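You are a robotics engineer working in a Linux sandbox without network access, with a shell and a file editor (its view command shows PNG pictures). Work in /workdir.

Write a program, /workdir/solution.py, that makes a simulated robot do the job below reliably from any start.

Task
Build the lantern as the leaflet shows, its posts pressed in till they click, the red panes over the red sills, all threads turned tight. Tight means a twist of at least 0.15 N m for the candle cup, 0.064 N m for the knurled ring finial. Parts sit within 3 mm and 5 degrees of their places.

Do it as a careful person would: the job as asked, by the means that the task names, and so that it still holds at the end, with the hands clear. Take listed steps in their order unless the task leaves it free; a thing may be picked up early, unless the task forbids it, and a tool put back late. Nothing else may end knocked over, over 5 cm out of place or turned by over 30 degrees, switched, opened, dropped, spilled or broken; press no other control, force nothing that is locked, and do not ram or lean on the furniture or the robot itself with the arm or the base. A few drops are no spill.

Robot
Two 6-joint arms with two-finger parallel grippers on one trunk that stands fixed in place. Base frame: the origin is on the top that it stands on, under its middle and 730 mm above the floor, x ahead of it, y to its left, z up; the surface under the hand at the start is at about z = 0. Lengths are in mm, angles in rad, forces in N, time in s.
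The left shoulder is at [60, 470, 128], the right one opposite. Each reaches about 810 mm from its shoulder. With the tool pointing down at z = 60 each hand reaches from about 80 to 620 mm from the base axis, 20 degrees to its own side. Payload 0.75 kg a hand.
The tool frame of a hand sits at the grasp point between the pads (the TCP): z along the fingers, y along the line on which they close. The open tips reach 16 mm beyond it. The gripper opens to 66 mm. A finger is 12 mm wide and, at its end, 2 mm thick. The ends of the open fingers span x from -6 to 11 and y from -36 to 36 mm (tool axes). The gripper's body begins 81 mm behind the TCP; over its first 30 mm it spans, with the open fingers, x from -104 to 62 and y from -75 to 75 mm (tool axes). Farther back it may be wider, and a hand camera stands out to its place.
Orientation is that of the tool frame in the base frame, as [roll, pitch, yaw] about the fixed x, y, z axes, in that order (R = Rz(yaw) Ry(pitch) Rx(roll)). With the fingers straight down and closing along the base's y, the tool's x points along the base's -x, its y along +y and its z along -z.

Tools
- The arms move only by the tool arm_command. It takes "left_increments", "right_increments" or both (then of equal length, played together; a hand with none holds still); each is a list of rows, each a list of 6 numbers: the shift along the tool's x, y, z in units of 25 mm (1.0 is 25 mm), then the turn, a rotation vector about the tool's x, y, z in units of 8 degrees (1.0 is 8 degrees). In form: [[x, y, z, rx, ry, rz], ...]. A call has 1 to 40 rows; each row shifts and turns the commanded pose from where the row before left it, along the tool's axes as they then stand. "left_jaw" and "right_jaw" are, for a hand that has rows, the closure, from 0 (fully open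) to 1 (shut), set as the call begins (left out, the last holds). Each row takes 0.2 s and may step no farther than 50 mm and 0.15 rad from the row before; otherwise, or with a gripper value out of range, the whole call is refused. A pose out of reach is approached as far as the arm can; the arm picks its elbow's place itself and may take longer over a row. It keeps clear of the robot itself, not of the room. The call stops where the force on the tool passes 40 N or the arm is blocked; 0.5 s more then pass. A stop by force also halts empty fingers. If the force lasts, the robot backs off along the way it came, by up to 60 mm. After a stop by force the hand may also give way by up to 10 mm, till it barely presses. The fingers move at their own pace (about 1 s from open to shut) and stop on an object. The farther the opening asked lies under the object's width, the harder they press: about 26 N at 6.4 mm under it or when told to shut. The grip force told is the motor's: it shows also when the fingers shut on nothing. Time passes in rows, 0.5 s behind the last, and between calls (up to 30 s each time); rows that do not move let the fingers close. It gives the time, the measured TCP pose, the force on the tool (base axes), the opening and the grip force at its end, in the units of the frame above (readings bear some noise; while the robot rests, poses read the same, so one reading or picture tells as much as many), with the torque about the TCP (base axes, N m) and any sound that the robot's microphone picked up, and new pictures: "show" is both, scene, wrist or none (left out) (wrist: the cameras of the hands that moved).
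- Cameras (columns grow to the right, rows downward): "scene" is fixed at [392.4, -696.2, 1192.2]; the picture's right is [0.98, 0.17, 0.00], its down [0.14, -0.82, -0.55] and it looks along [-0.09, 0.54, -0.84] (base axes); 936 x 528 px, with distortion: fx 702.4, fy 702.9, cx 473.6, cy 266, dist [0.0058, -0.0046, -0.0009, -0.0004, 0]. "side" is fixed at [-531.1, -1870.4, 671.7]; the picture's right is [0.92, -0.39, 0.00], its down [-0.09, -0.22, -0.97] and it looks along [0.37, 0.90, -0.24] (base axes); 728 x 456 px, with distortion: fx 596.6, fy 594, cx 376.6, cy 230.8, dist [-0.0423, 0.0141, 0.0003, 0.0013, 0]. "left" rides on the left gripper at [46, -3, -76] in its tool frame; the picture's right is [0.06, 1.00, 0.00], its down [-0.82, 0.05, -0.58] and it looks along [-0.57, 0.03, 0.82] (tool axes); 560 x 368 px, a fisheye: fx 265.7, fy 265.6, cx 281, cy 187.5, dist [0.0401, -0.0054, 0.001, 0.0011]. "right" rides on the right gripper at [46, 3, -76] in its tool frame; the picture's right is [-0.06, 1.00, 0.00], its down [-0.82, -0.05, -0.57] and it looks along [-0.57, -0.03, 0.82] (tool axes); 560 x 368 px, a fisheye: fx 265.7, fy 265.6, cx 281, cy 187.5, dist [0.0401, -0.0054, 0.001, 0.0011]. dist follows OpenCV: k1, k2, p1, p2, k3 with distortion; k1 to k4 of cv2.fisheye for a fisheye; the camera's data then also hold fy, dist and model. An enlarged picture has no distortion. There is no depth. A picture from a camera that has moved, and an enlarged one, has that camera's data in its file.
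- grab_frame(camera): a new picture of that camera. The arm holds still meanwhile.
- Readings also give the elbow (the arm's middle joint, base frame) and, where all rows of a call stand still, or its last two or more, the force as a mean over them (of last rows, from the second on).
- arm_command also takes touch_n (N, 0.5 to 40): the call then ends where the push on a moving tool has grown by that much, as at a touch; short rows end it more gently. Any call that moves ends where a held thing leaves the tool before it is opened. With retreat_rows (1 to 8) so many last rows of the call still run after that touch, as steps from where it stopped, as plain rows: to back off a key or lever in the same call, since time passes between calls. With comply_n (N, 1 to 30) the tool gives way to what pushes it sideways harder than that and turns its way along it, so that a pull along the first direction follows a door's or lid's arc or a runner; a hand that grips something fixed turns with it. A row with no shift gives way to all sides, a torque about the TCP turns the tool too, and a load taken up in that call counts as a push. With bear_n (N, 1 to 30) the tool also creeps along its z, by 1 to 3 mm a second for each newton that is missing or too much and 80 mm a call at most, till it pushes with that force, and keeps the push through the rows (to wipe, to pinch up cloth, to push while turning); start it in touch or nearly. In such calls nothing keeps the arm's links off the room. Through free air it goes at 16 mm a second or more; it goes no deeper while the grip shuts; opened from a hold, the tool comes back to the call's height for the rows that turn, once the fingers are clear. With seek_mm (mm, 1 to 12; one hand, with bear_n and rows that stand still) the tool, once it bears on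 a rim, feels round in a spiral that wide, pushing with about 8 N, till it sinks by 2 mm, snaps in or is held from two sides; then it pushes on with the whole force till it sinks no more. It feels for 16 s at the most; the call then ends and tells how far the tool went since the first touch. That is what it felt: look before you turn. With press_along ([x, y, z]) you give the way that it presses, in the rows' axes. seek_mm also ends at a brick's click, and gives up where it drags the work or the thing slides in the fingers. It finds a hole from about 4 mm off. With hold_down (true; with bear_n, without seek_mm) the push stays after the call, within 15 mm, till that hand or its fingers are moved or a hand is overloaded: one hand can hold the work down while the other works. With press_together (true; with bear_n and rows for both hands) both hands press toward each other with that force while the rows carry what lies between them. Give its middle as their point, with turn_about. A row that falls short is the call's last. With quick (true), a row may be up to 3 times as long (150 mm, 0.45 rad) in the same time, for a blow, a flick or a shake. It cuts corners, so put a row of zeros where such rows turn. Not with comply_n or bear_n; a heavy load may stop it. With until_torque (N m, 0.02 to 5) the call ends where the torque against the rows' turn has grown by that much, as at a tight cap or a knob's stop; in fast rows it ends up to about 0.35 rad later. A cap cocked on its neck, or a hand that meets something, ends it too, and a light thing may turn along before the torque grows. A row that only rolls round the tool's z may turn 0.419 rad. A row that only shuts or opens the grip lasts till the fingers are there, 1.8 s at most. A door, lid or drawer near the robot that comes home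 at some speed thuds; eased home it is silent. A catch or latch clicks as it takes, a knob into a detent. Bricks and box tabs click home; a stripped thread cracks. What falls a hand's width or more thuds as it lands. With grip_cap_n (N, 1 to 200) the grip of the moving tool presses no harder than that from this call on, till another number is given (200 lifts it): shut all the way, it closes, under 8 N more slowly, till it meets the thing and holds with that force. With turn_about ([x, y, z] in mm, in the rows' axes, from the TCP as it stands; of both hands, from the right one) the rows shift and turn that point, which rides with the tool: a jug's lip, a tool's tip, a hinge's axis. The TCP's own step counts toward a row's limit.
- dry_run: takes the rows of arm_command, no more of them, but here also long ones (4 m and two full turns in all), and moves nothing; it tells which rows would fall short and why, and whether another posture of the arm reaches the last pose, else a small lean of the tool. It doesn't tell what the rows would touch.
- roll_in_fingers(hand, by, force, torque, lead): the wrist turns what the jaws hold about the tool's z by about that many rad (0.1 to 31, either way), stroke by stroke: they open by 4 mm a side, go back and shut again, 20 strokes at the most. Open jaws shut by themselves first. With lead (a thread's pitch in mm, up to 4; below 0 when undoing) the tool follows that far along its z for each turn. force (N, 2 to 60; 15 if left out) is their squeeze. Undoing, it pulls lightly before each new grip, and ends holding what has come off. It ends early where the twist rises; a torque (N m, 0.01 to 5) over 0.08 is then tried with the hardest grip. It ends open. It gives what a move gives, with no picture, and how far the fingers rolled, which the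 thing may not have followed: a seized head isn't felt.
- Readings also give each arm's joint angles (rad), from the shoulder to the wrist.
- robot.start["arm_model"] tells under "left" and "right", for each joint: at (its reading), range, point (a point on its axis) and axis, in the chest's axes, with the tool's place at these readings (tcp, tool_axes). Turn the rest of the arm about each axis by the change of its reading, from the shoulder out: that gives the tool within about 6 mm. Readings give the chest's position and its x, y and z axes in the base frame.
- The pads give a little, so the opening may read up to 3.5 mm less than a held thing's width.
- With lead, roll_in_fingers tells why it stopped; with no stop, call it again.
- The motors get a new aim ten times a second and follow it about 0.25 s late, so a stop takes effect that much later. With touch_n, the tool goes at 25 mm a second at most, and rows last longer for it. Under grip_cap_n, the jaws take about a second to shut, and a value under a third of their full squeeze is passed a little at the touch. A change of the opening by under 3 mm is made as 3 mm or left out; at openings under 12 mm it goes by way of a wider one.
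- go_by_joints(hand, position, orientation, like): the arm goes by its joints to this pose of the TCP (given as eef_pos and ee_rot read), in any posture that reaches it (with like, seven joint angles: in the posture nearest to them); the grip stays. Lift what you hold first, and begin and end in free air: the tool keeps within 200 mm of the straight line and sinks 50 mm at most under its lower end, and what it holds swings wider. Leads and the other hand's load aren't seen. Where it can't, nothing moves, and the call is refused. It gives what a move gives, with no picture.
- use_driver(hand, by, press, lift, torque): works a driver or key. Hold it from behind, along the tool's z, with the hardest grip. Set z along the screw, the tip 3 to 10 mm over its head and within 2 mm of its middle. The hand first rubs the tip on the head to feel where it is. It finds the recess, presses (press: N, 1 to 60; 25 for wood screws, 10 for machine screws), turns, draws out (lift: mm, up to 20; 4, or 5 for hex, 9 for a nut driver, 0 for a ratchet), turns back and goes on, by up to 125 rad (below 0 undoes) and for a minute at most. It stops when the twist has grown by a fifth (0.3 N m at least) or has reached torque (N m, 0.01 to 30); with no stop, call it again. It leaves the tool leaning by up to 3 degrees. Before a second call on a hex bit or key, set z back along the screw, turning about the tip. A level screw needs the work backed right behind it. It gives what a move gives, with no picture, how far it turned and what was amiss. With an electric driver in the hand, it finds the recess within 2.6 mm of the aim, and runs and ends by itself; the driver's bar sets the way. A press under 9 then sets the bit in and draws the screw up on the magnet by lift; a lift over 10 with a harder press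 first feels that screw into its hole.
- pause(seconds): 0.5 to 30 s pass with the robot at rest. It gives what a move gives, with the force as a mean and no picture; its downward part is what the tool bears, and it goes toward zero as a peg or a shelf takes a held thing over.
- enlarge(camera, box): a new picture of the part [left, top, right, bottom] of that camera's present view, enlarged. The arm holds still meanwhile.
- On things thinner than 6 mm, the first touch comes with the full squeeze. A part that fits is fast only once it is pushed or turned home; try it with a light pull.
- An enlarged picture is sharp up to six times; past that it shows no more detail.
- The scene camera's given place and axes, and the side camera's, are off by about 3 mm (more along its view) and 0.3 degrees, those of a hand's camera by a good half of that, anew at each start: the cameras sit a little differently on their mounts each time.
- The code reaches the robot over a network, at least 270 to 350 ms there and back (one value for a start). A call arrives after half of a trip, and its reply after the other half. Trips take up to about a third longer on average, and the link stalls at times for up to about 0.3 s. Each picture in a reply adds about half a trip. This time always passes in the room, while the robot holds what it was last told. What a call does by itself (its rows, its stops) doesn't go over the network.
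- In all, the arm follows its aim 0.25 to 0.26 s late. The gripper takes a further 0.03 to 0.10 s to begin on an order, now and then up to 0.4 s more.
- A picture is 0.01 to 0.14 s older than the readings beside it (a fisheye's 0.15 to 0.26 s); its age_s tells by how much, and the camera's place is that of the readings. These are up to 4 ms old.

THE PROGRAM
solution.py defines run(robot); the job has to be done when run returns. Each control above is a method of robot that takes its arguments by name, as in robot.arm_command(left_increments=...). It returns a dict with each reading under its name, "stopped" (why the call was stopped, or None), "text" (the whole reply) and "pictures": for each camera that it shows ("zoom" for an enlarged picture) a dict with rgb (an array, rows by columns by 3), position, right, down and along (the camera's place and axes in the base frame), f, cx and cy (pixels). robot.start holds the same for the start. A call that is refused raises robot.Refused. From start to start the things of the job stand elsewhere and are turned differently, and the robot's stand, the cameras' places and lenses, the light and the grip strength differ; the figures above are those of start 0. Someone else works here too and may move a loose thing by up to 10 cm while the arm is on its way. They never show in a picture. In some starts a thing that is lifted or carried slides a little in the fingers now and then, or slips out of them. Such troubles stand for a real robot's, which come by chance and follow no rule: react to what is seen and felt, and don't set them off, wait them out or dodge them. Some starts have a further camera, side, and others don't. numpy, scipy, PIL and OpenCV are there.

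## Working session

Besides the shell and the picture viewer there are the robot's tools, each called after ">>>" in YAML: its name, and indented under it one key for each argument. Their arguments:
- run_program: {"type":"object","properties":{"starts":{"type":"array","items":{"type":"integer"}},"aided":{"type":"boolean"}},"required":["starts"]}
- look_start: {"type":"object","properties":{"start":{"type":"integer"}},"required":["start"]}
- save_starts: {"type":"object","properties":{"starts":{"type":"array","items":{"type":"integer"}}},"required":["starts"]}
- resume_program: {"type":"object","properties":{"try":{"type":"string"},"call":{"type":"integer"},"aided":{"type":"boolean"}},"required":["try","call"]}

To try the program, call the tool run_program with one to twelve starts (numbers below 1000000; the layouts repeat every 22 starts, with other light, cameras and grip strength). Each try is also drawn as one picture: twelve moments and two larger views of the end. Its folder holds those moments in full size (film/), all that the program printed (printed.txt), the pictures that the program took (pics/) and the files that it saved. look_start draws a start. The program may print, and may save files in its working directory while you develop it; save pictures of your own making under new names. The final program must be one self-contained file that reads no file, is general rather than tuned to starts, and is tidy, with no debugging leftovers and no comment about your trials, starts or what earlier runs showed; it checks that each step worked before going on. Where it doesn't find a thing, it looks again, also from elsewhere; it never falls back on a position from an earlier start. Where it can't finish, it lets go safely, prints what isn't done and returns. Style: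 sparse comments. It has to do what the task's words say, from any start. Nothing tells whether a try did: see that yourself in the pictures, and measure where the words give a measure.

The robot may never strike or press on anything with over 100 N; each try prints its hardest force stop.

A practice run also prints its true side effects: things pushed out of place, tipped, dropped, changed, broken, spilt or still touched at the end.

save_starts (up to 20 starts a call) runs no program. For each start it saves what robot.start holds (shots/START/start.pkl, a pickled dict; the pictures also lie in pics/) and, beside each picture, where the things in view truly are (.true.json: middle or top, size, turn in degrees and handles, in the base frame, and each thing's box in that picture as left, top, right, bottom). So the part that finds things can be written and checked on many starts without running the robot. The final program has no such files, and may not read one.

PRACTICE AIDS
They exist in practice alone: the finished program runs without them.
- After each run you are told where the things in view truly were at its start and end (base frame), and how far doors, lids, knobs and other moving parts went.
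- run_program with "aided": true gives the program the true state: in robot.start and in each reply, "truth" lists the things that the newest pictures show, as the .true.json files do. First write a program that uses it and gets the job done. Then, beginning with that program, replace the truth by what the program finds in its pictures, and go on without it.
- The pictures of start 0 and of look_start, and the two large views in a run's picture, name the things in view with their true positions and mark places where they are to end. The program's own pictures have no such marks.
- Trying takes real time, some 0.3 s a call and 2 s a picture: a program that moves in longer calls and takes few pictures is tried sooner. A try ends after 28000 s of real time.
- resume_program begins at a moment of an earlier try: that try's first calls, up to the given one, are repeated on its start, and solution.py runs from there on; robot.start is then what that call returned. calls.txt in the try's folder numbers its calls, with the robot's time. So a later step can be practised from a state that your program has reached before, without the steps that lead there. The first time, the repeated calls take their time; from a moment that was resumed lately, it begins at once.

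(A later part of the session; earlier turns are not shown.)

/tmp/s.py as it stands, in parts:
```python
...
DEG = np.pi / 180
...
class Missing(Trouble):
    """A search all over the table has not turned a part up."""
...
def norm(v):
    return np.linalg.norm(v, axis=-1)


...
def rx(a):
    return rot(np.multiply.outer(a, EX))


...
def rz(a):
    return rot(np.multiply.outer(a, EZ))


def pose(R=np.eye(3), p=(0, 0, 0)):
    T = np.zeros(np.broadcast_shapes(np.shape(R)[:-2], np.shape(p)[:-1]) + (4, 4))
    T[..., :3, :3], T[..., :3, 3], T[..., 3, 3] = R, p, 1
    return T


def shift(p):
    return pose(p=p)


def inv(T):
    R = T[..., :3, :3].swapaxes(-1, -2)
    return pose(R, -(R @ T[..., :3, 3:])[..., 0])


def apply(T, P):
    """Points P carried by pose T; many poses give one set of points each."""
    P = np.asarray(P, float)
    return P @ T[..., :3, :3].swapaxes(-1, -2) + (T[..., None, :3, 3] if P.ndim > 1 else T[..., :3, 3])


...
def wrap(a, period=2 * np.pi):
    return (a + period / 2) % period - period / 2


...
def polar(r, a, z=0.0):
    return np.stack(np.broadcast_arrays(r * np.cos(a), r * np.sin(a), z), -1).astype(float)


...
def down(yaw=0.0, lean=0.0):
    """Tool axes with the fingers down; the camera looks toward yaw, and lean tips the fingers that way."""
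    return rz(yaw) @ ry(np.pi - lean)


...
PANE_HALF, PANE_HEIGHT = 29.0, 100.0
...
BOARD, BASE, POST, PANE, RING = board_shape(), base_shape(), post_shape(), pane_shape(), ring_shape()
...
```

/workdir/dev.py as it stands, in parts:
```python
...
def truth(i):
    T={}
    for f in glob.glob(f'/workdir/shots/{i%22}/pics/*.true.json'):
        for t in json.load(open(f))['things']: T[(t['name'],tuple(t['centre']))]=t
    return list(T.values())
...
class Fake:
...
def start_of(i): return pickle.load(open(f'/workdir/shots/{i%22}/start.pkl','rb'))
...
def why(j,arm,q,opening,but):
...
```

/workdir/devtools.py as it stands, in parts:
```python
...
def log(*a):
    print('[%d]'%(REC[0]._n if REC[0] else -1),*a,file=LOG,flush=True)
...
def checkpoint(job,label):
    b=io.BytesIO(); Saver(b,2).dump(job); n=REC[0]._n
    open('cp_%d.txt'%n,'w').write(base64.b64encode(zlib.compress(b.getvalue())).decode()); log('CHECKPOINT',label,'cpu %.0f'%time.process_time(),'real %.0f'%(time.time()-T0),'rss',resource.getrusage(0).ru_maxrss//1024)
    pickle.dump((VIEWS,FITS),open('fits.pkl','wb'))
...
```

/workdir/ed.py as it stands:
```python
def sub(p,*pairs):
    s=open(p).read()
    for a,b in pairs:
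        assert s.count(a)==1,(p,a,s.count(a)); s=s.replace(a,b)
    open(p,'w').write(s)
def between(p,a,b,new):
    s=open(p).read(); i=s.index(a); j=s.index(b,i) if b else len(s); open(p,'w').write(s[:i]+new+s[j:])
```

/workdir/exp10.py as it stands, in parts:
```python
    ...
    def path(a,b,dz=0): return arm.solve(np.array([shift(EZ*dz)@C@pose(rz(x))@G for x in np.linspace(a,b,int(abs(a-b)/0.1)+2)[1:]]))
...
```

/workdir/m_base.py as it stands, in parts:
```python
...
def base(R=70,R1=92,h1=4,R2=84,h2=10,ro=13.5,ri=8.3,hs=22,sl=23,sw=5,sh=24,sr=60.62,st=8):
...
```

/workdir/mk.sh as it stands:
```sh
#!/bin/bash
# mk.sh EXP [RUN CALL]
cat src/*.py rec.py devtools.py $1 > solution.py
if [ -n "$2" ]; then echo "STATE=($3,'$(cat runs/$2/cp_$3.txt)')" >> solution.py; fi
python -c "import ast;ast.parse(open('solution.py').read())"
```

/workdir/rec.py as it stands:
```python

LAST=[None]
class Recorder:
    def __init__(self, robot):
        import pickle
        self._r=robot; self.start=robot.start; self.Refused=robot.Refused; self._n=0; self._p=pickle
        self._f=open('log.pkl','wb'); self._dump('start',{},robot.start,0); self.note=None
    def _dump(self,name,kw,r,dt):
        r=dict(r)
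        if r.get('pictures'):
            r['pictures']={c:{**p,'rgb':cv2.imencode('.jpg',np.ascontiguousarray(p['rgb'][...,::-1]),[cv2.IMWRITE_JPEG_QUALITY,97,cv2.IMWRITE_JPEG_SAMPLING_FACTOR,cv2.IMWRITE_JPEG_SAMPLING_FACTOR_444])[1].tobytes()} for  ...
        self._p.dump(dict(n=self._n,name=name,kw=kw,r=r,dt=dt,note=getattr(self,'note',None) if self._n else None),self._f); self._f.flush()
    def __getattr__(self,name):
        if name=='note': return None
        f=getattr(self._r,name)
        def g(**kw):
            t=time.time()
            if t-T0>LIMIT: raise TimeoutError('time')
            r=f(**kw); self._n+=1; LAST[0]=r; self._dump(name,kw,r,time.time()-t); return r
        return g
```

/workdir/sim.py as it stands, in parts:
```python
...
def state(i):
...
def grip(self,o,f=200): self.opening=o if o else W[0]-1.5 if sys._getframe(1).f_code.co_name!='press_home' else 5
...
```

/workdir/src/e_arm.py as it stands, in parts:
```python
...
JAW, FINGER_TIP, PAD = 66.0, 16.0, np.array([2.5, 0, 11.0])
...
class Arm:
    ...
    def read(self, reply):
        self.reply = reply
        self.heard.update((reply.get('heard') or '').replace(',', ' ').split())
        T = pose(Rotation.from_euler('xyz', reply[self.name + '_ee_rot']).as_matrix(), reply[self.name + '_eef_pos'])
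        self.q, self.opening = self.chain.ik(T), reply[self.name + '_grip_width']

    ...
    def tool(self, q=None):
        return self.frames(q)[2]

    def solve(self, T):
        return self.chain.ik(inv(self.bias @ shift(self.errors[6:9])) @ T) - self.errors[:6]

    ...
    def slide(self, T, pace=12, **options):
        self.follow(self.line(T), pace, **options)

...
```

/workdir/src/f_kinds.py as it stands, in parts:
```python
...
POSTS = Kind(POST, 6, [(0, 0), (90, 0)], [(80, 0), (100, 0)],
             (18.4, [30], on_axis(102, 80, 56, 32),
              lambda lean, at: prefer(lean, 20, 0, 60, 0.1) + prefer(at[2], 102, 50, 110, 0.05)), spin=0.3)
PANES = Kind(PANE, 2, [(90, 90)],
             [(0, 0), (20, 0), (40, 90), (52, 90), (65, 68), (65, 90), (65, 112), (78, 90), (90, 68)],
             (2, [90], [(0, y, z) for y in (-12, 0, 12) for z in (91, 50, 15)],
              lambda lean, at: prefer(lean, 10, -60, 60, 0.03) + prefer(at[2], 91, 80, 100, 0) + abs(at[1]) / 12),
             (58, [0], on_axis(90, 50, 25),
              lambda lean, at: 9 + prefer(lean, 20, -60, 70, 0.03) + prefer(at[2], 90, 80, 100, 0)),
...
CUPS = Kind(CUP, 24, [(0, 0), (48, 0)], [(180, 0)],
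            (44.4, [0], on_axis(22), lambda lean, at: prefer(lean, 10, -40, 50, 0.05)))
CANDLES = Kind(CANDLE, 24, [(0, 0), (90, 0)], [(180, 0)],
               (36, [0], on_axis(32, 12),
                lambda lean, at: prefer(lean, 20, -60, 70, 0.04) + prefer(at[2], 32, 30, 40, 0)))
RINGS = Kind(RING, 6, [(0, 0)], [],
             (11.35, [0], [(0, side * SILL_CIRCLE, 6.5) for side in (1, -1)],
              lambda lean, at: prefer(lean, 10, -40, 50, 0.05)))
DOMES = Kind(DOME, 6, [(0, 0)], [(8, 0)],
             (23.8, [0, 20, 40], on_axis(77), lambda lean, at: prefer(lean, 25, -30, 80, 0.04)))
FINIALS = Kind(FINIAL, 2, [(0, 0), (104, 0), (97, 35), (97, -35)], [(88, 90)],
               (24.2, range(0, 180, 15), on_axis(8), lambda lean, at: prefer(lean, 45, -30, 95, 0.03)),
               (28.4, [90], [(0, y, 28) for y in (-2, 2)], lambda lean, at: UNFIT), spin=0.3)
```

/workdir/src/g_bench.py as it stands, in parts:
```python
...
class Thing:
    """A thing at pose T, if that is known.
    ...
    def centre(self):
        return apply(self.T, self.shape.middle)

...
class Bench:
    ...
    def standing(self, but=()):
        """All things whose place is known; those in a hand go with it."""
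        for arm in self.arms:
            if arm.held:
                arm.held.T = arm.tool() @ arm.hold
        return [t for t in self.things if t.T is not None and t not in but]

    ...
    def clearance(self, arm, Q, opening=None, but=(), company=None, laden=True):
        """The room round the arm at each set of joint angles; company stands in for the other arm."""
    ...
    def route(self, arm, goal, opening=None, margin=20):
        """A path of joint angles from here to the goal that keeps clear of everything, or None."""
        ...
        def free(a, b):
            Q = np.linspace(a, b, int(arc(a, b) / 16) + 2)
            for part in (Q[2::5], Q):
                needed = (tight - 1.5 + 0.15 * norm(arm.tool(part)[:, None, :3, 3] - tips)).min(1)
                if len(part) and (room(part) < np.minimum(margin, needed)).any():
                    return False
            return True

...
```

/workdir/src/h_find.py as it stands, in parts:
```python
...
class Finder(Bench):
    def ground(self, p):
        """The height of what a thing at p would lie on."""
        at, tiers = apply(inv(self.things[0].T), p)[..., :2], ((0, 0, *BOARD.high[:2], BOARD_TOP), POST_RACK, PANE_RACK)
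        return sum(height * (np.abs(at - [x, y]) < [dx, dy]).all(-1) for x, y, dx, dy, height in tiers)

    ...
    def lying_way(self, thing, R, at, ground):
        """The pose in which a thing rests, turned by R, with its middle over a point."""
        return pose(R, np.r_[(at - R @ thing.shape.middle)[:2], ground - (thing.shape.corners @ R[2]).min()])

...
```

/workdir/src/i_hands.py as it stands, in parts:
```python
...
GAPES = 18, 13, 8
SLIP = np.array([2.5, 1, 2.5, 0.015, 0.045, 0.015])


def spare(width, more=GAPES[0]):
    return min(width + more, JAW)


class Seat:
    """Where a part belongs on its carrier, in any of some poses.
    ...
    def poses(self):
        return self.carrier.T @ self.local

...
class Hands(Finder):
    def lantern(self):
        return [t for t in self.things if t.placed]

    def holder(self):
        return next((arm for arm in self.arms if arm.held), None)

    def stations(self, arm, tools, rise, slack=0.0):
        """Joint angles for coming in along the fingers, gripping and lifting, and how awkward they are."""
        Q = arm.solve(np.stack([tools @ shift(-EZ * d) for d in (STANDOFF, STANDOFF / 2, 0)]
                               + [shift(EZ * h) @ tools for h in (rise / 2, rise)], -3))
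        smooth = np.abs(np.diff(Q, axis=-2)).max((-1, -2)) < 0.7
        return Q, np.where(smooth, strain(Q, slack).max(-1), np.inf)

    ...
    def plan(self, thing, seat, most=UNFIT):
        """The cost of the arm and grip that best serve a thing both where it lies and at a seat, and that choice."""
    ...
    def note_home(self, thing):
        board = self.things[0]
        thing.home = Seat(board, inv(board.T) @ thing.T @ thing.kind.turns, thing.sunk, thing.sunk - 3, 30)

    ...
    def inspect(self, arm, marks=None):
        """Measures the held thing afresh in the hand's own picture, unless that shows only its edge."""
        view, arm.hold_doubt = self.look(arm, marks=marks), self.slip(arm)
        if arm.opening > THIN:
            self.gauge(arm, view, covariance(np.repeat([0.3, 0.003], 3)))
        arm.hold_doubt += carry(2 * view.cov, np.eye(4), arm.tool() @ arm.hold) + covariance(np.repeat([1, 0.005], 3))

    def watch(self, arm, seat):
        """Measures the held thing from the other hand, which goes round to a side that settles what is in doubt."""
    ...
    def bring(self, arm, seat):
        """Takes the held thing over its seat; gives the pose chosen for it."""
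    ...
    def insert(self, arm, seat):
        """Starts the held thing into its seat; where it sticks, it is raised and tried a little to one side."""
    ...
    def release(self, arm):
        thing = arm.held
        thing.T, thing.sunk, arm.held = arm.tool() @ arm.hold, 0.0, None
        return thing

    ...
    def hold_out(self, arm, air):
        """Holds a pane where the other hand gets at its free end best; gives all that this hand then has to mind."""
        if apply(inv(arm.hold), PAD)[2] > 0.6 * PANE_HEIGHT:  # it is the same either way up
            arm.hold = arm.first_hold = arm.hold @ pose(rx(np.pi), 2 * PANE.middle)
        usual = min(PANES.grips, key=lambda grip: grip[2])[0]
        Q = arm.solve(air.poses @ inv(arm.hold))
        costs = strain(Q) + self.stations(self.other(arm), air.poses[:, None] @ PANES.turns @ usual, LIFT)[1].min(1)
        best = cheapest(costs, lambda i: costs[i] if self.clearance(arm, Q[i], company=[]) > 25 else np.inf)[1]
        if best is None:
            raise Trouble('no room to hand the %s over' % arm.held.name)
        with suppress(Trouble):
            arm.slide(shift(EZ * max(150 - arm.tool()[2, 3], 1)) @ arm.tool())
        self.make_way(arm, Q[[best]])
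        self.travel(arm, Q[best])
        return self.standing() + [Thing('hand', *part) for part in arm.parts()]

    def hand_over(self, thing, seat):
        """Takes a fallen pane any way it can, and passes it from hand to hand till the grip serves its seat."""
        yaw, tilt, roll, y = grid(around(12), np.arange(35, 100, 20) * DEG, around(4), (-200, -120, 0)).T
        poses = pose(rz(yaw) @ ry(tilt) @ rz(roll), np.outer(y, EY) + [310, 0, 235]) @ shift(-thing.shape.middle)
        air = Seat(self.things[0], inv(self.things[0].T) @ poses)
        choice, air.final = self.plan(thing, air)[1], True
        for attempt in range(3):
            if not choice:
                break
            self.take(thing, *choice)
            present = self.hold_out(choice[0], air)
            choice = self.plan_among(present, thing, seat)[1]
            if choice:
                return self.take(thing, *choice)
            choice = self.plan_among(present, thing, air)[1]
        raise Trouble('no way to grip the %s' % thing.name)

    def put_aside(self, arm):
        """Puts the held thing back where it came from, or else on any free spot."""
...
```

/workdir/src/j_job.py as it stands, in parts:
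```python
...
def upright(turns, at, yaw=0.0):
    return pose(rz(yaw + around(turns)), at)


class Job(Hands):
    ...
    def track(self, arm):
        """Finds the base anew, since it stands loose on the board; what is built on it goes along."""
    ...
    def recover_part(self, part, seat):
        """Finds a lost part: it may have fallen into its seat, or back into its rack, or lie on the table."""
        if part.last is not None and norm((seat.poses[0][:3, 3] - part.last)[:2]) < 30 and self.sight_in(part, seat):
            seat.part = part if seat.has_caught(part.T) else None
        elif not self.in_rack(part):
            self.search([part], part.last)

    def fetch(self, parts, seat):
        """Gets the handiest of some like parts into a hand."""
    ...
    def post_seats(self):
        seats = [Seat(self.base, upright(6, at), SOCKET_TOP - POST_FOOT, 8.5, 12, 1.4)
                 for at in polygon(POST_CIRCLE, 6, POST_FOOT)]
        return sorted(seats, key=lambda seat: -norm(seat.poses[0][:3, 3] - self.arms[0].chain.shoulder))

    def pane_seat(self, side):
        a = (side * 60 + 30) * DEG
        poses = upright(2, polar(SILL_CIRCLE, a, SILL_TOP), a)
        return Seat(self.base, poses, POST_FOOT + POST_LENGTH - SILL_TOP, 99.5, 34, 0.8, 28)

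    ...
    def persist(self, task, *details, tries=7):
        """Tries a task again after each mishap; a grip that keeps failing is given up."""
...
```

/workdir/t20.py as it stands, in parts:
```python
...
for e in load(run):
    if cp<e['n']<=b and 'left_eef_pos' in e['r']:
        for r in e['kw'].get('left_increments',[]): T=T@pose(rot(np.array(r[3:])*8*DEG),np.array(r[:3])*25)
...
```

```bash
cd /workdir && export OMP_NUM_THREADS=1 OPENBLAS_NUM_THREADS=1 && cat > exp17.py <<'E'

LIMIT=4500
OUT=[]
def tell(name,tag='TRUTH'):
    r=REC[0].grab_frame(camera='scene')
    log(tag,[(t['name'][:5],np.round(t['centre']).tolist(),t.get('yaw'),t.get('tilt')) for t in r.get('truth',[]) if name in t['name']])
def from_truth(j,th):
    B=j.things[0].T
    for name,kind in (('dome',DOMES),('ring',RINGS),('candle',CANDLES),('cup',CUPS),('finial',FINIALS)):
        for t in [t for t in th if t['name'].endswith(name)][:1]:
            c=np.array(t['centre']); R=rz(t['yaw']*DEG if name!='candle' else (wrap(t['yaw']+45,180)-45)*DEG)@rx(t.get('tilt',0)*DEG)
            if name=='ring': R=B[:3,:3]@rz(30*DEG)
            j.things.append(Thing('x'+name,kind.shape,pose(R,c-R@kind.shape.middle),kind))
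def drop(j,arm):
    name=arm.held.name.split()[-1]; log('DROP',arm.held.name,j.standing() and arm.held.centre.round())
    arm.grip(spare(arm.opening,8))
    with suppress(Trouble): arm.grip(0)
    j.free(arm); tell(name)
def get(j,parts,seat):
    try:
        for part in parts:
            if part.T is None: j.recover_part(part,seat)
        if all(p.T is None for p in parts): raise Missing('missing')
        if not j.holder(): j.fetch([p for p in parts if p.T is not None],seat)
    except Trouble as e: OUT.append('%d:%s'%(REC[0]._n,str(e).replace('the ','')[:22])); raise
def body(robot):
    x,y,_=robot.start['left_eef_pos']; rng=np.random.default_rng(int(x*10)+SEED)
    posts=any(abs(x-a)+abs(y-b)<1 for a,b in POSTED)
    j=Job(robot); j.loose=[]; j.survey(); from_truth(j,robot.start['truth']); j.track(j.arms[1]); j.sockets=j.post_seats(); board=j.things[0]
    parts=[t for t in j.things if t.kind is (POSTS if posts else PANES)]; homes=[t.T for t in parts]
    dump=Seat(board,inv(board.T)@upright(12,(100,-830,60))); dump.final=True
    when=rng.integers(1,5); seats=j.sockets if posts else [j.pane_seat(k) for k in rng.permutation(6)]
    if not posts: j.things+=[Thing('ghost',POST,s.poses[0]) for s in j.sockets]
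    try:
        for k in range(5):
            seat=seats[k] if posts else dump
            if k==when:
                j.persist(get,j,parts,seats[k]); arm=j.holder()
                with suppress(Trouble): arm.slide(shift(polar(rng.uniform(5,14),rng.choice([0,np.pi])+rng.uniform(-1,1),rng.uniform(0,25)))@arm.tool())
                drop(j,arm)
            if posts: j.persist(j.mount,'post',seat,j.press_home); parts=[p for p in parts if not p.placed]
            else:
                j.persist(get,j,parts,seat); arm=j.holder(); j.bring(arm,dump); t=j.release(arm); arm.grip(30); parts.remove(t); j.things.remove(t)
        for k in range(20):
            checkpoint(j,'fallen'); seat=seats[5 if posts else k%6]
            j.persist(get,j,parts,seat); arm=j.holder(); j.bring(arm,seat); j.inspect(arm,j.lantern()); j.watch(arm,seat); OUT.append('GOT%d'%REC[0]._n); log('GOT')
            for _ in range(30):
                H=homes[rng.integers(6)]; way=(j.base.centre-H[:3,3])*[1,1,0]; f=rng.uniform(0,1)**1.5*(1-125/norm(way))
                T=shift(way*f+polar(12,rng.uniform(0,7),40+rng.uniform(0,30)+120*f))@H@pose(rz(f*rng.uniform(-2,2)))
                try: j.bring(arm,Seat(board,inv(board.T)@T@parts[0].kind.turns)); break
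                except Trouble: pass
            drop(j,arm)
    except Trouble as e: OUT.append('FAILED'); tell('post' if posts else 'pane','END')
    except TimeoutError: pass
    finally: print('posts' if posts else 'panes','; '.join(OUT))
SEED=0
POSTED=[(363.2,209),(369.9,195.3),(315,161.7),(387.9,243.5)]
E
./mk.sh exp17.py && cat > t28.py <<'E'
from sim import *
import sim
class R: _n=0
REC=[R]; log=lambda *a:print(*a); checkpoint=lambda *a:0
exec(open('exp17.py').read())
tell=lambda *a:0
i=int(sys.argv[1]); J=state(i); 
def survey(s): s.things=J.things[:14]; s.base=s.things[1]; [s.note_home(t) for t in s.things[2:]]
Job.survey=survey
def drop(j,arm):
    t=j.release(arm); at=t.centre; print('drop',at.round()); t.T=j.lying_way(t,t.kind.lies[-1],at,j.ground(at)); arm.opening=66
    if len(OUT)>2: raise TimeoutError
OUT=[]; sim.OUT.append('')
r=Fake(start_of(i)); r.start['truth']=truth(i); body(r)
E
(timeout 500 python t28.py 1 > o1.txt 2>&1 &); timeout 500 python t28.py 0; sleep 20; cat o1.txt
```

```text
drop [289. 322. 125.]
GOT
drop [318. 296. 193.]
GOT
drop [314. 270. 180.]
GOT
drop [255. 350. 140.]
posts GOT0; GOT0; GOT0
drop [316.  -5. 303.]
panes 0:no way to grip red pan; 0:no way to grip red pan; 0:no way to grip red pan; 0:no way to grip red pan; 0:no way to grip red pan; 0:no way to grip red pan; 0:no way to grip red pan; FAILED
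```

```bash
cd /workdir && export OMP_NUM_THREADS=1 OPENBLAS_NUM_THREADS=1 && sed -i 's/^r=Fake(start_of(i))/_p=Hands.plan\ndef plan(s,t,seat,*a):\n    r=_p(s,t,seat,*a); print("   plan",t.name,t.centre.round(),seat.poses[0][:3,3].round(),round(r[0],1),r[1] and r[1][0].name); return r\nHands.plan=plan\nr=Fake(start_of(i))/' t28.py && timeout 500 python t28.py 1 | head -70
```

```text
   plan red pane [ 439. -183.   60.] [ 100. -830.   60.] 1.7 right
   plan red pane [ 364. -182.   60.] [ 100. -830.   60.] 1.6 right
   plan red pane [ 289. -181.   60.] [ 100. -830.   60.] 1.5 right
   plan brass pane [ 437. -273.   60.] [ 100. -830.   60.] 1.5 False
   plan brass pane [ 362. -272.   60.] [ 100. -830.   60.] 1.5 False
   plan brass pane [ 287. -271.   60.] [ 100. -830.   60.] 1.5 False
   plan red pane [ 439. -183.   60.] [ 100. -830.   60.] 1.7 right
   plan red pane [ 364. -182.   60.] [ 100. -830.   60.] 1.6 right
   plan brass pane [ 437. -273.   60.] [ 100. -830.   60.] 1.6 False
   plan brass pane [ 362. -272.   60.] [ 100. -830.   60.] 1.6 False
   plan brass pane [ 287. -271.   60.] [ 100. -830.   60.] 1.6 right
   plan red pane [ 439. -183.   60.] [ 100. -830.   60.] 1.7 right
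   plan red pane [ 364. -182.   60.] [ 100. -830.   60.] 1.6 right
   plan brass pane [ 437. -273.   60.] [ 100. -830.   60.] 1.6 False
   plan brass pane [ 362. -272.   60.] [ 100. -830.   60.] 1.6 False
   plan red pane [ 439. -183.   60.] [413.  68.  34.] 100.0 False
   plan brass pane [ 437. -273.   60.] [413.  68.  34.] 100.0 False
   plan brass pane [ 362. -272.   60.] [413.  68.  34.] 100.0 False
   plan red pane [ 439. -183.   60.] [ 281. -200.  194.] 1.6 right
   plan red pane [310.  -0. 235.] [413.  68.  34.] 10.3 left
drop [316.  -5. 303.]
   plan red pane [316.  -5.  11.] [ 100. -830.   60.] 100.0 False
   plan brass pane [ 437. -273.   60.] [ 100. -830.   60.] 1.7 right
   plan brass pane [ 362. -272.   60.] [ 100. -830.   60.] 1.7 right
   plan red pane [316.  -5.  11.] [ 100. -830.   60.] 100.0 False
   plan brass pane [ 437. -273.   60.] [ 100. -830.   60.] 1.7 right
   plan red pane [316.  -5.  11.] [442.  17.  34.] 100.0 False
   plan red pane [316.  -5.  11.] [ 281. -200.  194.] 100.0 False
   plan red pane [316.  -5.  11.] [442.  17.  34.] 100.0 False
   plan red pane [316.  -5.  11.] [ 281. -200.  194.] 100.0 False
   plan red pane [316.  -5.  11.] [442.  17.  34.] 100.0 False
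   plan red pane [316.  -5.  11.] [ 281. -200.  194.] 100.0 False
   plan red pane [316.  -5.  11.] [442.  17.  34.] 100.0 False
   plan red pane [316.  -5.  11.] [ 281. -200.  194.] 100.0 False
   plan red pane [316.  -5.  11.] [442.  17.  34.] 100.0 False
   plan red pane [316.  -5.  11.] [ 281. -200.  194.] 100.0 False
   plan red pane [316.  -5.  11.] [442.  17.  34.] 100.0 False
   plan red pane [316.  -5.  11.] [ 281. -200.  194.] 100.0 False
   plan red pane [316.  -5.  11.] [442.  17.  34.] 100.0 False
   plan red pane [316.  -5.  11.] [ 281. -200.  194.] 100.0 False
panes 0:no way to grip red pan; 0:no way to grip red pan; 0:no way to grip red pan; 0:no way to grip red pan; 0:no way to grip red pan; 0:no way to grip red pan; 0:no way to grip red pan; FAILED
```

```bash
cd /workdir && export OMP_NUM_THREADS=1 OPENBLAS_NUM_THREADS=1 && python - <<'E'
from ed import sub
sub('exp17.py',
("    dump=Seat(board,inv(board.T)@upright(12,(100,-830,60))); dump.final=True\n","    dump={n:Seat(board,inv(board.T)@upright(12,p)) for n,p in (('right',(100,-850,80)),('left',(-190,200,80)))}\n"),
("for k in rng.permutation(6)]","for k in sorted(range(6), key=lambda k: -abs(j.base.T[:3, :3] @ polar(1, (k * 60 + 30) * DEG) @ [1, 1.7, 0]))]"),
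("seat=seats[k] if posts else dump","seat=seats[k]"),("j.bring(arm,dump)","j.bring(arm,dump[arm.name])"),("5 if posts else k%6","5 if posts else 4+k%2"))
E
./mk.sh exp17.py; (timeout 500 python t28.py 3 > o1.txt 2>&1 &); timeout 500 python t28.py 1 | grep -v False | head -50; sleep 10; grep -v False o1.txt
```

```text
   plan red pane [ 289. -181.   60.] [413.  68.  34.] 6.5 left
panes FAILED
```

```bash
cd /workdir && export OMP_NUM_THREADS=1 OPENBLAS_NUM_THREADS=1 && cat > /tmp/a.py <<'E'
import sys; sys.path.insert(0,'/workdir')
from sim import *
j=state(1); arm=j.arms[0]
for p in ((-190,200,150),(-150,200,150),(-130,220,200),(-120,250,200),(-100,230,200)):
  for yaw in (-2.2,-1.5):
    q=arm.solve(pose(down(yaw,20*DEG),p)); print(p,q.round(2),j.clearance(arm,q),why(j,arm,q,2,[]),j.route(arm,q) is not None)
E
python /tmp/a.py; cat o1.txt | grep -v False
```

```text
(-190, 200, 150) [-2.34  0.05  1.84  0.06  0.9  -0.18] [1.8] [(13.8, 'up', 'room'), (47.3, 'fore', 'room')] False
(-190, 200, 150) [-2.47  0.13  1.76  0.33  1.07 -1.1 ] [16.99] [(29.0, 'up', 'room'), (60.7, 'fore', 'room')] False
(-150, 200, 150) [-2.24 -0.03  1.93  0.02  0.9  -0.05] [-16.27] [(-4.3, 'up', 'room'), (28.5, 'fore', 'room')] False
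(-150, 200, 150) [-2.39  0.03  1.86  0.31  1.04 -1.02] [-0.46] [(11.5, 'up', 'room'), (42.8, 'fore', 'room')] False
(-130, 220, 200) [-2.23 -0.17  1.88  0.01  1.08 -0.03] [-25.64] [(-13.6, 'up', 'room'), (9.1, 'fore', 'room')] False
(-130, 220, 200) [-2.39 -0.1   1.82  0.29  1.21 -0.96] [-22.7] [(-10.7, 'up', 'room'), (17.4, 'fore', 'room')] True
(-120, 250, 200) [-2.27 -0.27  1.96  0.03  1.11 -0.08] [-35.37] [(-23.4, 'up', 'room'), (-0.6, 'fore', 'room')] True
(-120, 250, 200) [-2.45 -0.19  1.9   0.3   1.24 -1.02] [-22.98] [(-11.0, 'up', 'room'), (7.8, 'fore', 'room')] False
(-100, 230, 200) [-2.15 -0.26  1.95 -0.02  1.1   0.06] [-40.28] [(-28.3, 'up', 'room'), (0.6, 'fore', 'room')] True
(-100, 230, 200) [-2.34 -0.19  1.9   0.27  1.21 -0.9 ] [-25.84] [(-13.8, 'up', 'room'), (7.6, 'fore', 'room')] False
   plan red pane [ 408. -224.   60.] [341. -64.  34.] 7.6 right
   plan red pane [ 334. -214.   60.] [341. -64.  34.] 7.5 right
   plan red pane [ 259. -203.   60.] [341. -64.  34.] 7.3 right
   plan brass pane [ 395. -313.   60.] [341. -64.  34.] 7.1 right
   plan brass pane [ 321. -303.   60.] [341. -64.  34.] 7.1 right
   plan brass pane [ 247. -292.   60.] [341. -64.  34.] 7.0 right
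   plan red pane [ 259. -203.   60.] [414.  28.  34.] 7.7 left
drop [ 259. -203.  104.]
   plan red pane [ 408. -224.   60.] [ 281. -200.  194.] 1.6 right
   plan red pane [310.  -0. 235.] [414.  28.  34.] 5.6 left
   plan red pane [ 334. -214.   60.] [400. -73.  34.] 3.4 right
   plan brass pane [ 395. -313.   60.] [400. -73.  34.] 3.3 right
   plan brass pane [ 321. -303.   60.] [400. -73.  34.] 3.2 right
   plan red pane [ 334. -214.   60.] [356.  37.  34.] 5.0 right
   plan brass pane [ 395. -313.   60.] [319. -10.  34.] 3.3 right
   plan red pane [ 259. -203.   31.] [ 281. -200.  194.] 20.8 right
   plan red pane [310.  -0. 235.] [319. -10.  34.] 20.2 left
GOT
drop [ 407. -147.  159.]
panes GOT0; 0:no way to grip red pan; 0:no way to grip red pan; 0:no way to grip red pan; 0:no way to grip red pan; 0:no way to grip red pan; 0:no way to grip red pan; 0:no way to grip red pan; FAILED
```

```bash
cd /workdir && export OMP_NUM_THREADS=1 OPENBLAS_NUM_THREADS=1 && python - <<'E'
from ed import sub
sub('exp17.py',("(-190,200,80)","apply(board.T,[275,420,40])"))
E
./mk.sh exp17.py; (for i in 2 4 6; do timeout 500 python t28.py $i | grep -v plan; done > o1.txt 2>&1 &); for i in 1 7 8 11; do timeout 500 python t28.py $i | grep -v plan; done; cat o1.txt
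```

```text
drop [ 432. -184.  111.]
panes 0:no way to grip red pan; 0:no way to grip red pan; 0:no way to grip red pan; 0:no way to grip red pan; 0:no way to grip red pan; 0:no way to grip red pan; 0:no way to grip red pan; FAILED
drop [ 433. -157.  123.]
panes 0:no way to grip red pan; 0:no way to grip red pan; 0:no way to grip red pan; 0:no way to grip red pan; 0:no way to grip red pan; 0:no way to grip red pan; 0:no way to grip red pan; FAILED
drop [ 460. -123.  116.]
panes 0:no way to grip red pan; 0:no way to grip red pan; 0:no way to grip red pan; 0:no way to grip red pan; 0:no way to grip red pan; 0:no way to grip red pan; 0:no way to grip red pan; FAILED
drop [ 295. -162.  118.]
panes 0:no way to grip red pan; 0:no way to grip red pan; 0:no way to grip red pan; 0:no way to grip red pan; 0:no way to grip red pan; 0:no way to grip red pan; 0:no way to grip red pan; FAILED
drop [ 271. -221.  122.]
GOT
drop [344. -84. 179.]
panes GOT0; 0:no way to grip brass p; 0:no way to grip brass p; 0:no way to grip brass p; 0:no way to grip brass p; 0:no way to grip brass p; 0:no way to grip brass p; 0:no way to grip brass p; FAILED
drop [ 321. -244.  107.]
panes 0:no way to grip brass p; 0:no way to grip brass p; 0:no way to grip brass p; 0:no way to grip brass p; 0:no way to grip brass p; 0:no way to grip brass p; 0:no way to grip brass p; FAILED
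drop [ 413. -252.  117.]
GOT
drop [ 425. -232.  130.]
GOT
drop [296. -92. 188.]
GOT
drop [ 416. -263.  136.]
panes GOT0; GOT0; GOT0
```

```bash
cd /workdir && export OMP_NUM_THREADS=1 OPENBLAS_NUM_THREADS=1 && (timeout 500 python t28.py 11 | uniq | sed -n '/drop/,$p' | head -24 > o1.txt 2>&1 &); timeout 500 python t28.py 1 | sed -n '/drop/,$p' | head -24; sleep 15; cat o1.txt
```

```text
drop [ 432. -184.  111.]
   plan red pane [ 432. -184.   31.] [354.  69.  34.] 100.0 False
   plan red pane [ 364. -182.   60.] [354.  69.  34.] 9.6 right
   plan brass pane [ 362. -272.   60.] [354.  69.  34.] 6.5 right
   plan red pane [ 432. -184.   31.] [324.  18.  34.] 100.0 False
   plan red pane [ 364. -182.   60.] [324.  18.  34.] 3.8 right
   plan red pane [ 432. -184.   31.] [324.  18.  34.] 100.0 False
   plan red pane [ 432. -184.   31.] [ 281. -200.  194.] 100.0 False
   plan red pane [ 432. -184.   31.] [324.  18.  34.] 100.0 False
   plan red pane [ 432. -184.   31.] [ 281. -200.  194.] 100.0 False
   plan red pane [ 432. -184.   31.] [324.  18.  34.] 100.0 False
   plan red pane [ 432. -184.   31.] [ 281. -200.  194.] 100.0 False
   plan red pane [ 432. -184.   31.] [324.  18.  34.] 100.0 False
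   plan red pane [ 432. -184.   31.] [ 281. -200.  194.] 100.0 False
   plan red pane [ 432. -184.   31.] [324.  18.  34.] 100.0 False
   plan red pane [ 432. -184.   31.] [ 281. -200.  194.] 100.0 False
   plan red pane [ 432. -184.   31.] [324.  18.  34.] 100.0 False
   plan red pane [ 432. -184.   31.] [ 281. -200.  194.] 100.0 False
   plan red pane [ 432. -184.   31.] [324.  18.  34.] 100.0 False
   plan red pane [ 432. -184.   31.] [ 281. -200.  194.] 100.0 False
panes 0:no way to grip red pan; 0:no way to grip red pan; 0:no way to grip red pan; 0:no way to grip red pan; 0:no way to grip red pan; 0:no way to grip red pan; 0:no way to grip red pan; FAILED
drop [ 295. -162.  118.]
   plan red pane [ 378. -172.   60.] [297.  81.  34.] 9.0 right
   plan red pane [ 295. -162.   31.] [297.  81.  34.] 9.0 False
   plan brass pane [ 375. -262.   60.] [297.  81.  34.] 6.0 right
   plan red pane [ 378. -172.   60.] [266.  31.  34.] 3.7 right
   plan red pane [ 295. -162.   31.] [266.  31.  34.] 3.7 False
   plan red pane [ 295. -162.   31.] [266.  31.  34.] 100.0 False
   plan red pane [ 295. -162.   31.] [ 281. -200.  194.] 100.0 False
   plan red pane [ 295. -162.   31.] [266.  31.  34.] 100.0 False
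   plan red pane [ 295. -162.   31.] [ 281. -200.  194.] 100.0 False
   plan red pane [ 295. -162.   31.] [266.  31.  34.] 100.0 False
   plan red pane [ 295. -162.   31.] [ 281. -200.  194.] 100.0 False
   plan red pane [ 295. -162.   31.] [266.  31.  34.] 100.0 False
   plan red pane [ 295. -162.   31.] [ 281. -200.  194.] 100.0 False
   plan red pane [ 295. -162.   31.] [266.  31.  34.] 100.0 False
   plan red pane [ 295. -162.   31.] [ 281. -200.  194.] 100.0 False
   plan red pane [ 295. -162.   31.] [266.  31.  34.] 100.0 False
   plan red pane [ 295. -162.   31.] [ 281. -200.  194.] 100.0 False
   plan red pane [ 295. -162.   31.] [266.  31.  34.] 100.0 False
   plan red pane [ 295. -162.   31.] [ 281. -200.  194.] 100.0 False
panes 0:no way to grip red pan; 0:no way to grip red pan; 0:no way to grip red pan; 0:no way to grip red pan; 0:no way to grip red pan; 0:no way to grip red pan; 0:no way to grip red pan; FAILED
```

```bash
cd /workdir && export OMP_NUM_THREADS=1 OPENBLAS_NUM_THREADS=1 && cat > /tmp/a.py <<'E'
import sys; sys.path.insert(0,'/workdir')
from sim import *
for i,at in ((1,(432,-184,0)),(11,(295,-162,0))):
    j=state(i); j.sockets=j.post_seats(); t=j.things[8]; 
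    for p,s in zip(j.things[2:8],j.sockets): p.T=s.poses[0]
    j.things=[x for x in j.things if x.kind is not PANES or x is t]; at=np.array(at,float)
    t.T=j.lying_way(t,t.kind.lies[-1],at,j.ground(at)); t.sunk=0; print(t.T.round(2))
    for arm in j.arms:
        for G,w,c in PANES.grips:
            if abs(apply(G,PAD)[0])>2:
                for k,turn in enumerate(PANES.turns):
                    T=t.T@turn@G
                    if T[2,2]<0:
                        Q,b=j.stations(arm,T,24); print(arm.name,apply(G,PAD).round(),round(T[2,2],2),Q[2].round(2),b.round(1),why(j,arm,Q[2],66,[t]))
E
python /tmp/a.py
```

```text
[[   0.     -0.71   -0.71  467.36]
 [  -0.      0.71   -0.71 -148.64]
 [   1.      0.      0.     31.  ]
 [   0.      0.      0.      1.  ]]
left [-6.  0. 50.] -0.94 [-1.15  1.43  0.    0.34  1.82  1.28] inf [(-4.7, 'f2', 'base'), (-3.4, 'f1', 'board')]
left [-6.  0. 25.] -0.94 [-1.12  1.43  0.    0.34  1.81  1.31] inf [(-4.6, 'f1', 'base'), (-3.4, 'f2', 'post')]
left [-6.  0. 50.] -0.98 [-1.1   1.42  0.    0.17  1.77  1.28] inf [(-3.8, 'f2', 'post'), (-3.6, 'f1', 'board')]
left [-6.  0. 25.] -0.98 [-1.07  1.42  0.    0.17  1.77  1.31] inf [(-2.8, 'f1', 'board'), (-2.8, 'f2', 'board')]
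left [-6.  0. 50.] -1.0 [-1.06  1.41  0.   -0.    1.73  1.3 ] inf [(-2.3, 'f2', 'post'), (-2.2, 'f1', 'board')]
left [-6.  0. 25.] -1.0 [-1.02  1.41  0.   -0.    1.73  1.33] inf [(-3.2, 'f2', 'base'), (-2.2, 'f2', 'post')]
left [-7.  0. 50.] -0.98 [-1.01  1.41  0.   -0.17  1.69  1.32] inf [(-3.8, 'f2', 'base'), (-2.0, 'f2', 'post')]
left [-7.  0. 25.] -0.98 [-0.98  1.41  0.   -0.17  1.69  1.36] inf [(-3.6, 'f2', 'post'), (-3.5, 'f2', 'base')]
left [-6.  0. 50.] -0.94 [-0.96  1.42  0.   -0.34  1.65  1.36] inf [(-3.9, 'f2', 'post'), (-3.2, 'palm', 'post')]
left [-6.  0. 25.] -0.94 [-0.93  1.42  0.   -0.35  1.66  1.39] inf [(-1.9, 'f2', 'base'), (-1.7, 'f2', 'post')]
right [-6.  0. 50.] -0.94 [0.63 0.49 1.66 0.09 0.65 2.93] inf [(0.7, 'f1', 'board'), (0.7, 'f2', 'board')]
right [-6.  0. 25.] -0.94 [0.64 0.56 1.55 0.08 0.69 2.95] inf [(0.7, 'f2', 'board'), (9.4, 'f1', 'board')]
right [-6.  0. 50.] -0.98 [0.64 0.57 1.49 0.03 0.91 2.98] inf [(1.5, 'f1', 'board'), (1.5, 'f2', 'board')]
right [-6.  0. 25.] -0.98 [0.65 0.65 1.36 0.03 0.96 2.99] inf [(1.5, 'f2', 'board'), (9.1, 'f1', 'board')]
right [-6.  0. 50.] -1.0 [0.65 0.68 1.3  0.   1.17 3.01] inf [(2.5, 'f1', 'board'), (2.5, 'f2', 'board')]
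right [-6.  0. 25.] -1.0 [0.66 0.76 1.16 0.   1.22 3.02] inf [(2.5, 'f2', 'board'), (8.9, 'f1', 'board')]
right [-7.  0. 50.] -0.98 [ 0.66  0.8   1.1  -0.02  1.42  3.03] inf [(1.5, 'f1', 'board'), (1.5, 'f2', 'board')]
right [-7.  0. 25.] -0.98 [ 0.67  0.89  0.93 -0.02  1.49  3.03] inf [(3.6, 'f2', 'board'), (8.5, 'f1', 'board')]
right [-6.  0. 50.] -0.94 [ 0.67  0.94  0.87 -0.04  1.68  3.03] inf [(0.7, 'f1', 'board'), (0.7, 'f2', 'board')]
right [-6.  0. 25.] -0.94 [ 0.68  1.06  0.65 -0.04  1.78  3.03] inf [(3.1, 'f2', 'board'), (8.1, 'f1', 'board')]
[[   0.     -0.71   -0.71  330.36]
 [  -0.      0.71   -0.71 -126.64]
 [   1.      0.      0.     31.  ]
 [   0.      0.      0.      1.  ]]
left [-6.  0. 50.] -0.94 [-1.31  1.42  0.    0.32  1.89  1.12] inf [(4.3, 'f1', 'board'), (4.3, 'f2', 'board')]
left [-6.  0. 25.] -0.94 [-1.28  1.42  0.    0.32  1.88  1.15] inf [(-1.4, 'palm', 'post'), (2.4, 'f2', 'base')]
left [-6.  0. 50.] -0.98 [-1.27  1.4   0.    0.16  1.82  1.12] inf [(5.7, 'f1', 'board'), (5.7, 'f2', 'board')]
left [-6.  0. 25.] -0.98 [-1.23  1.4   0.    0.16  1.81  1.16] inf [(-1.8, 'palm', 'post'), (6.7, 'f2', 'post')]
left [-6.  0. 50.] -1.0 [-1.22  1.39  0.   -0.    1.75  1.14] inf [(3.8, 'palm', 'post'), (6.7, 'f1', 'board')]
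left [-6.  0. 25.] -1.0 [-1.18  1.39  0.   -0.    1.75  1.17] inf [(-1.1, 'palm', 'post'), (6.6, 'palm', 'post')]
left [-7.  0. 50.] -0.98 [-1.17  1.39  0.   -0.16  1.68  1.17] inf [(-2.1, 'f1', 'board'), (-0.7, 'palm', 'post')]
left [-7.  0. 25.] -0.98 [-1.13  1.39  0.   -0.17  1.69  1.2 ] inf [(-1.4, 'palm', 'post'), (-1.3, 'palm', 'post')]
left [-6.  0. 50.] -0.94 [-1.12  1.41  0.   -0.33  1.62  1.2 ] inf [(-6.6, 'f1', 'board'), (-1.0, 'palm', 'post')]
left [-6.  0. 25.] -0.94 [-1.08  1.4   0.   -0.33  1.63  1.24] inf [(-2.5, 'f1', 'board'), (-0.6, 'palm', 'post')]
right [-6.  0. 50.] -0.94 [ 0.95  0.27  1.98 -0.11  0.55 -2.89] inf [(0.7, 'f1', 'board'), (0.7, 'f2', 'board')]
right [-6.  0. 25.] -0.94 [ 0.94  0.33  1.89 -0.1   0.57 -2.92] inf [(0.7, 'f1', 'board'), (4.9, 'f2', 'board')]
right [-6.  0. 50.] -0.98 [ 0.93  0.34  1.84 -0.04  0.79 -2.97] inf [(1.5, 'f1', 'board'), (1.5, 'f2', 'board')]
right [-6.  0. 25.] -0.98 [ 0.92  0.41  1.74 -0.03  0.82 -2.98] inf [(1.5, 'f1', 'board'), (5.3, 'f2', 'board')]
right [-6.  0. 50.] -1.0 [ 0.92  0.44  1.69  0.    1.02 -3.01] inf [(2.5, 'f1', 'board'), (2.5, 'f2', 'board')]
right [-6.  0. 25.] -1.0 [ 0.91  0.51  1.58  0.    1.06 -3.02] inf [(2.5, 'f1', 'board'), (4.6, 'f2', 'board')]
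right [-7.  0. 50.] -0.98 [ 0.91  0.54  1.53  0.02  1.24 -3.03] inf [(1.5, 'f1', 'board'), (1.5, 'f2', 'board')]
right [-7.  0. 25.] -0.98 [ 0.9   0.62  1.41  0.02  1.29 -3.03] inf [(1.5, 'f1', 'board'), (4.0, 'f2', 'board')]
right [-6.  0. 50.] -0.94 [ 0.9   0.66  1.37  0.04  1.46 -3.04] inf [(0.7, 'f1', 'board'), (0.7, 'f2', 'board')]
right [-6.  0. 25.] -0.94 [ 0.89  0.74  1.24  0.04  1.51 -3.04] inf [(0.7, 'f1', 'board'), (4.9, 'f2', 'board')]
```

```bash
cd /workdir && export OMP_NUM_THREADS=1 OPENBLAS_NUM_THREADS=1 && python - <<'E'
from ed import sub
sub('src/i_hands.py',
("""        if apply(inv(arm.hold), PAD)[2] > 0.6 * PANE_HEIGHT:  # it is the same either way up
            arm.hold = arm.first_hold = arm.hold @ pose(rx(np.pi), 2 * PANE.middle)
""","""        if apply(inv(arm.hold), PAD)[2] > 0.6 * PANE_HEIGHT:
            arm.hold = arm.first_hold = arm.hold @ PANE_OVER
"""),
("""        choice, air.final = self.plan(thing, air)[1], True
""","""        cost, choice = self.plan(thing, air)
        thing.T = thing.T @ PANE_OVER
        better = self.plan(thing, air, cost)[1]
        thing.T, choice, air.final = thing.T if better else thing.T @ PANE_OVER, better or choice, True
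"""),
("SLIP = np.array([2.5, 1, 2.5, 0.015, 0.045, 0.015])\n","SLIP = np.array([2.5, 1, 2.5, 0.015, 0.045, 0.015])\nPANE_OVER = pose(rx(np.pi), 2 * PANE.middle)  # a pane is the same either way up\n"))
E
./mk.sh exp17.py; (for i in 2 4 6 3; do timeout 500 python t28.py $i | grep -v plan; done > o1.txt 2>&1 &); for i in 1 7 8 11; do timeout 500 python t28.py $i | grep -v plan; done | cut -c1-80; cat o1.txt | cut -c1-80
```

```text
drop [ 432. -184.  111.]
GOT
drop [324.  18. 209.]
panes GOT0; 0:no way to grip red pan; 0:no way to grip red pan; 0:no way to grip
drop [ 433. -157.  123.]
GOT
drop [316.  56. 209.]
panes GOT0; 0:no way to grip red pan; 0:no way to grip red pan; 0:no way to grip
drop [ 460. -123.  116.]
GOT
drop [390. -57. 178.]
panes GOT0; 0:no way to grip red pan; 0:no way to grip red pan; 0:no way to grip
drop [ 295. -162.  118.]
GOT
drop [266.  31. 209.]
panes GOT0; 0:no way to grip red pan; 0:no way to grip red pan; 0:no way to grip
drop [ 271. -221.  122.]
GOT
drop [344. -84. 179.]
panes GOT0; 0:no way to grip brass p; 0:no way to grip brass p; 0:no way to grip
drop [ 321. -244.  107.]
GOT
drop [300. -92. 188.]
GOT
drop [ 335. -133.  158.]
GOT
drop [383. -82. 184.]
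panes GOT0; GOT0; GOT0
drop [ 413. -252.  117.]
GOT
drop [ 425. -232.  130.]
GOT
drop [326.  82. 209.]
panes GOT0; GOT0; 0:no way to grip brass p; 0:no way to grip brass p; 0:no way t
drop [ 259. -203.  104.]
panes FAILED
```

```bash
cd /workdir && export OMP_NUM_THREADS=1 OPENBLAS_NUM_THREADS=1 && python - <<'E'
from ed import sub
sub('exp17.py',
("j.bring(arm,dump[arm.name]); t=j.release(arm); arm.grip(30); parts.remove(t); j.things.remove(t)\n",
"""t=arm.held; parts.remove(t)
                try: j.bring(arm,dump[arm.name]); j.release(arm); arm.grip(66); j.things.remove(t)
                except Trouble:
                    j.free(arm)
                    if arm.held: j.put_aside(arm)
"""),
("inv(board.T)@T@parts[0].kind.turns)","inv(board.T)@T@(parts[0].kind.turns if _<12 else upright(12,(0,0,0))))"),
("arm=j.holder(); j.bring(arm,seat); j.inspect(arm,j.lantern()); j.watch(arm,seat); OUT.append('GOT%d'%REC[0]._n); log('GOT')",
"""arm=j.holder(); OUT.append('GOT%d%s%d'%(REC[0]._n,arm.name[0],arm.opening)); log('GOT')
            try: j.bring(arm,seat); j.inspect(arm,j.lantern()); j.watch(arm,seat)
            except Trouble as e:
                OUT.append(str(e)[-25:]); j.free(arm)
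                if not arm.held: continue"""),
("OUT.append('FAILED')","OUT.append('FAILED '+str(e)[:30])"))
E
./mk.sh exp17.py; (for i in 2 3; do timeout 500 python t28.py $i | grep -v plan; done > o1.txt 2>&1 &); for i in 1 7 ; do timeout 500 python t28.py $i | grep -v plan; done | cut -c1-120; sleep 20; cat o1.txt | cut -c1-120
```

```text
drop [ 432. -184.  111.]
GOT
drop [324.  18. 209.]
panes GOT0l0; 0:no way to grip red pan; 0:no way to grip red pan; 0:no way to grip red pan; 0:no way to grip red pan; 0:
drop [ 433. -157.  123.]
GOT
drop [316.  56. 209.]
panes GOT0l0; 0:no way to grip red pan; 0:no way to grip red pan; 0:no way to grip red pan; 0:no way to grip red pan; 0:
drop [ 271. -221.  122.]
GOT
drop [344. -84. 179.]
panes GOT0l0; 0:no way to grip brass p; 0:no way to grip brass p; 0:no way to grip brass p; 0:no way to grip brass p; 0:
Traceback (most recent call last):
  File "/workdir/t28.py", line 18, in <module>
    r=Fake(start_of(i)); r.start['truth']=truth(i); body(r)
                                                    ~~~~^^^
  File "<string>", line 43, in body
ValueError: list.remove(x): x not in list
drop [ 259. -203.  104.]
panes 
```

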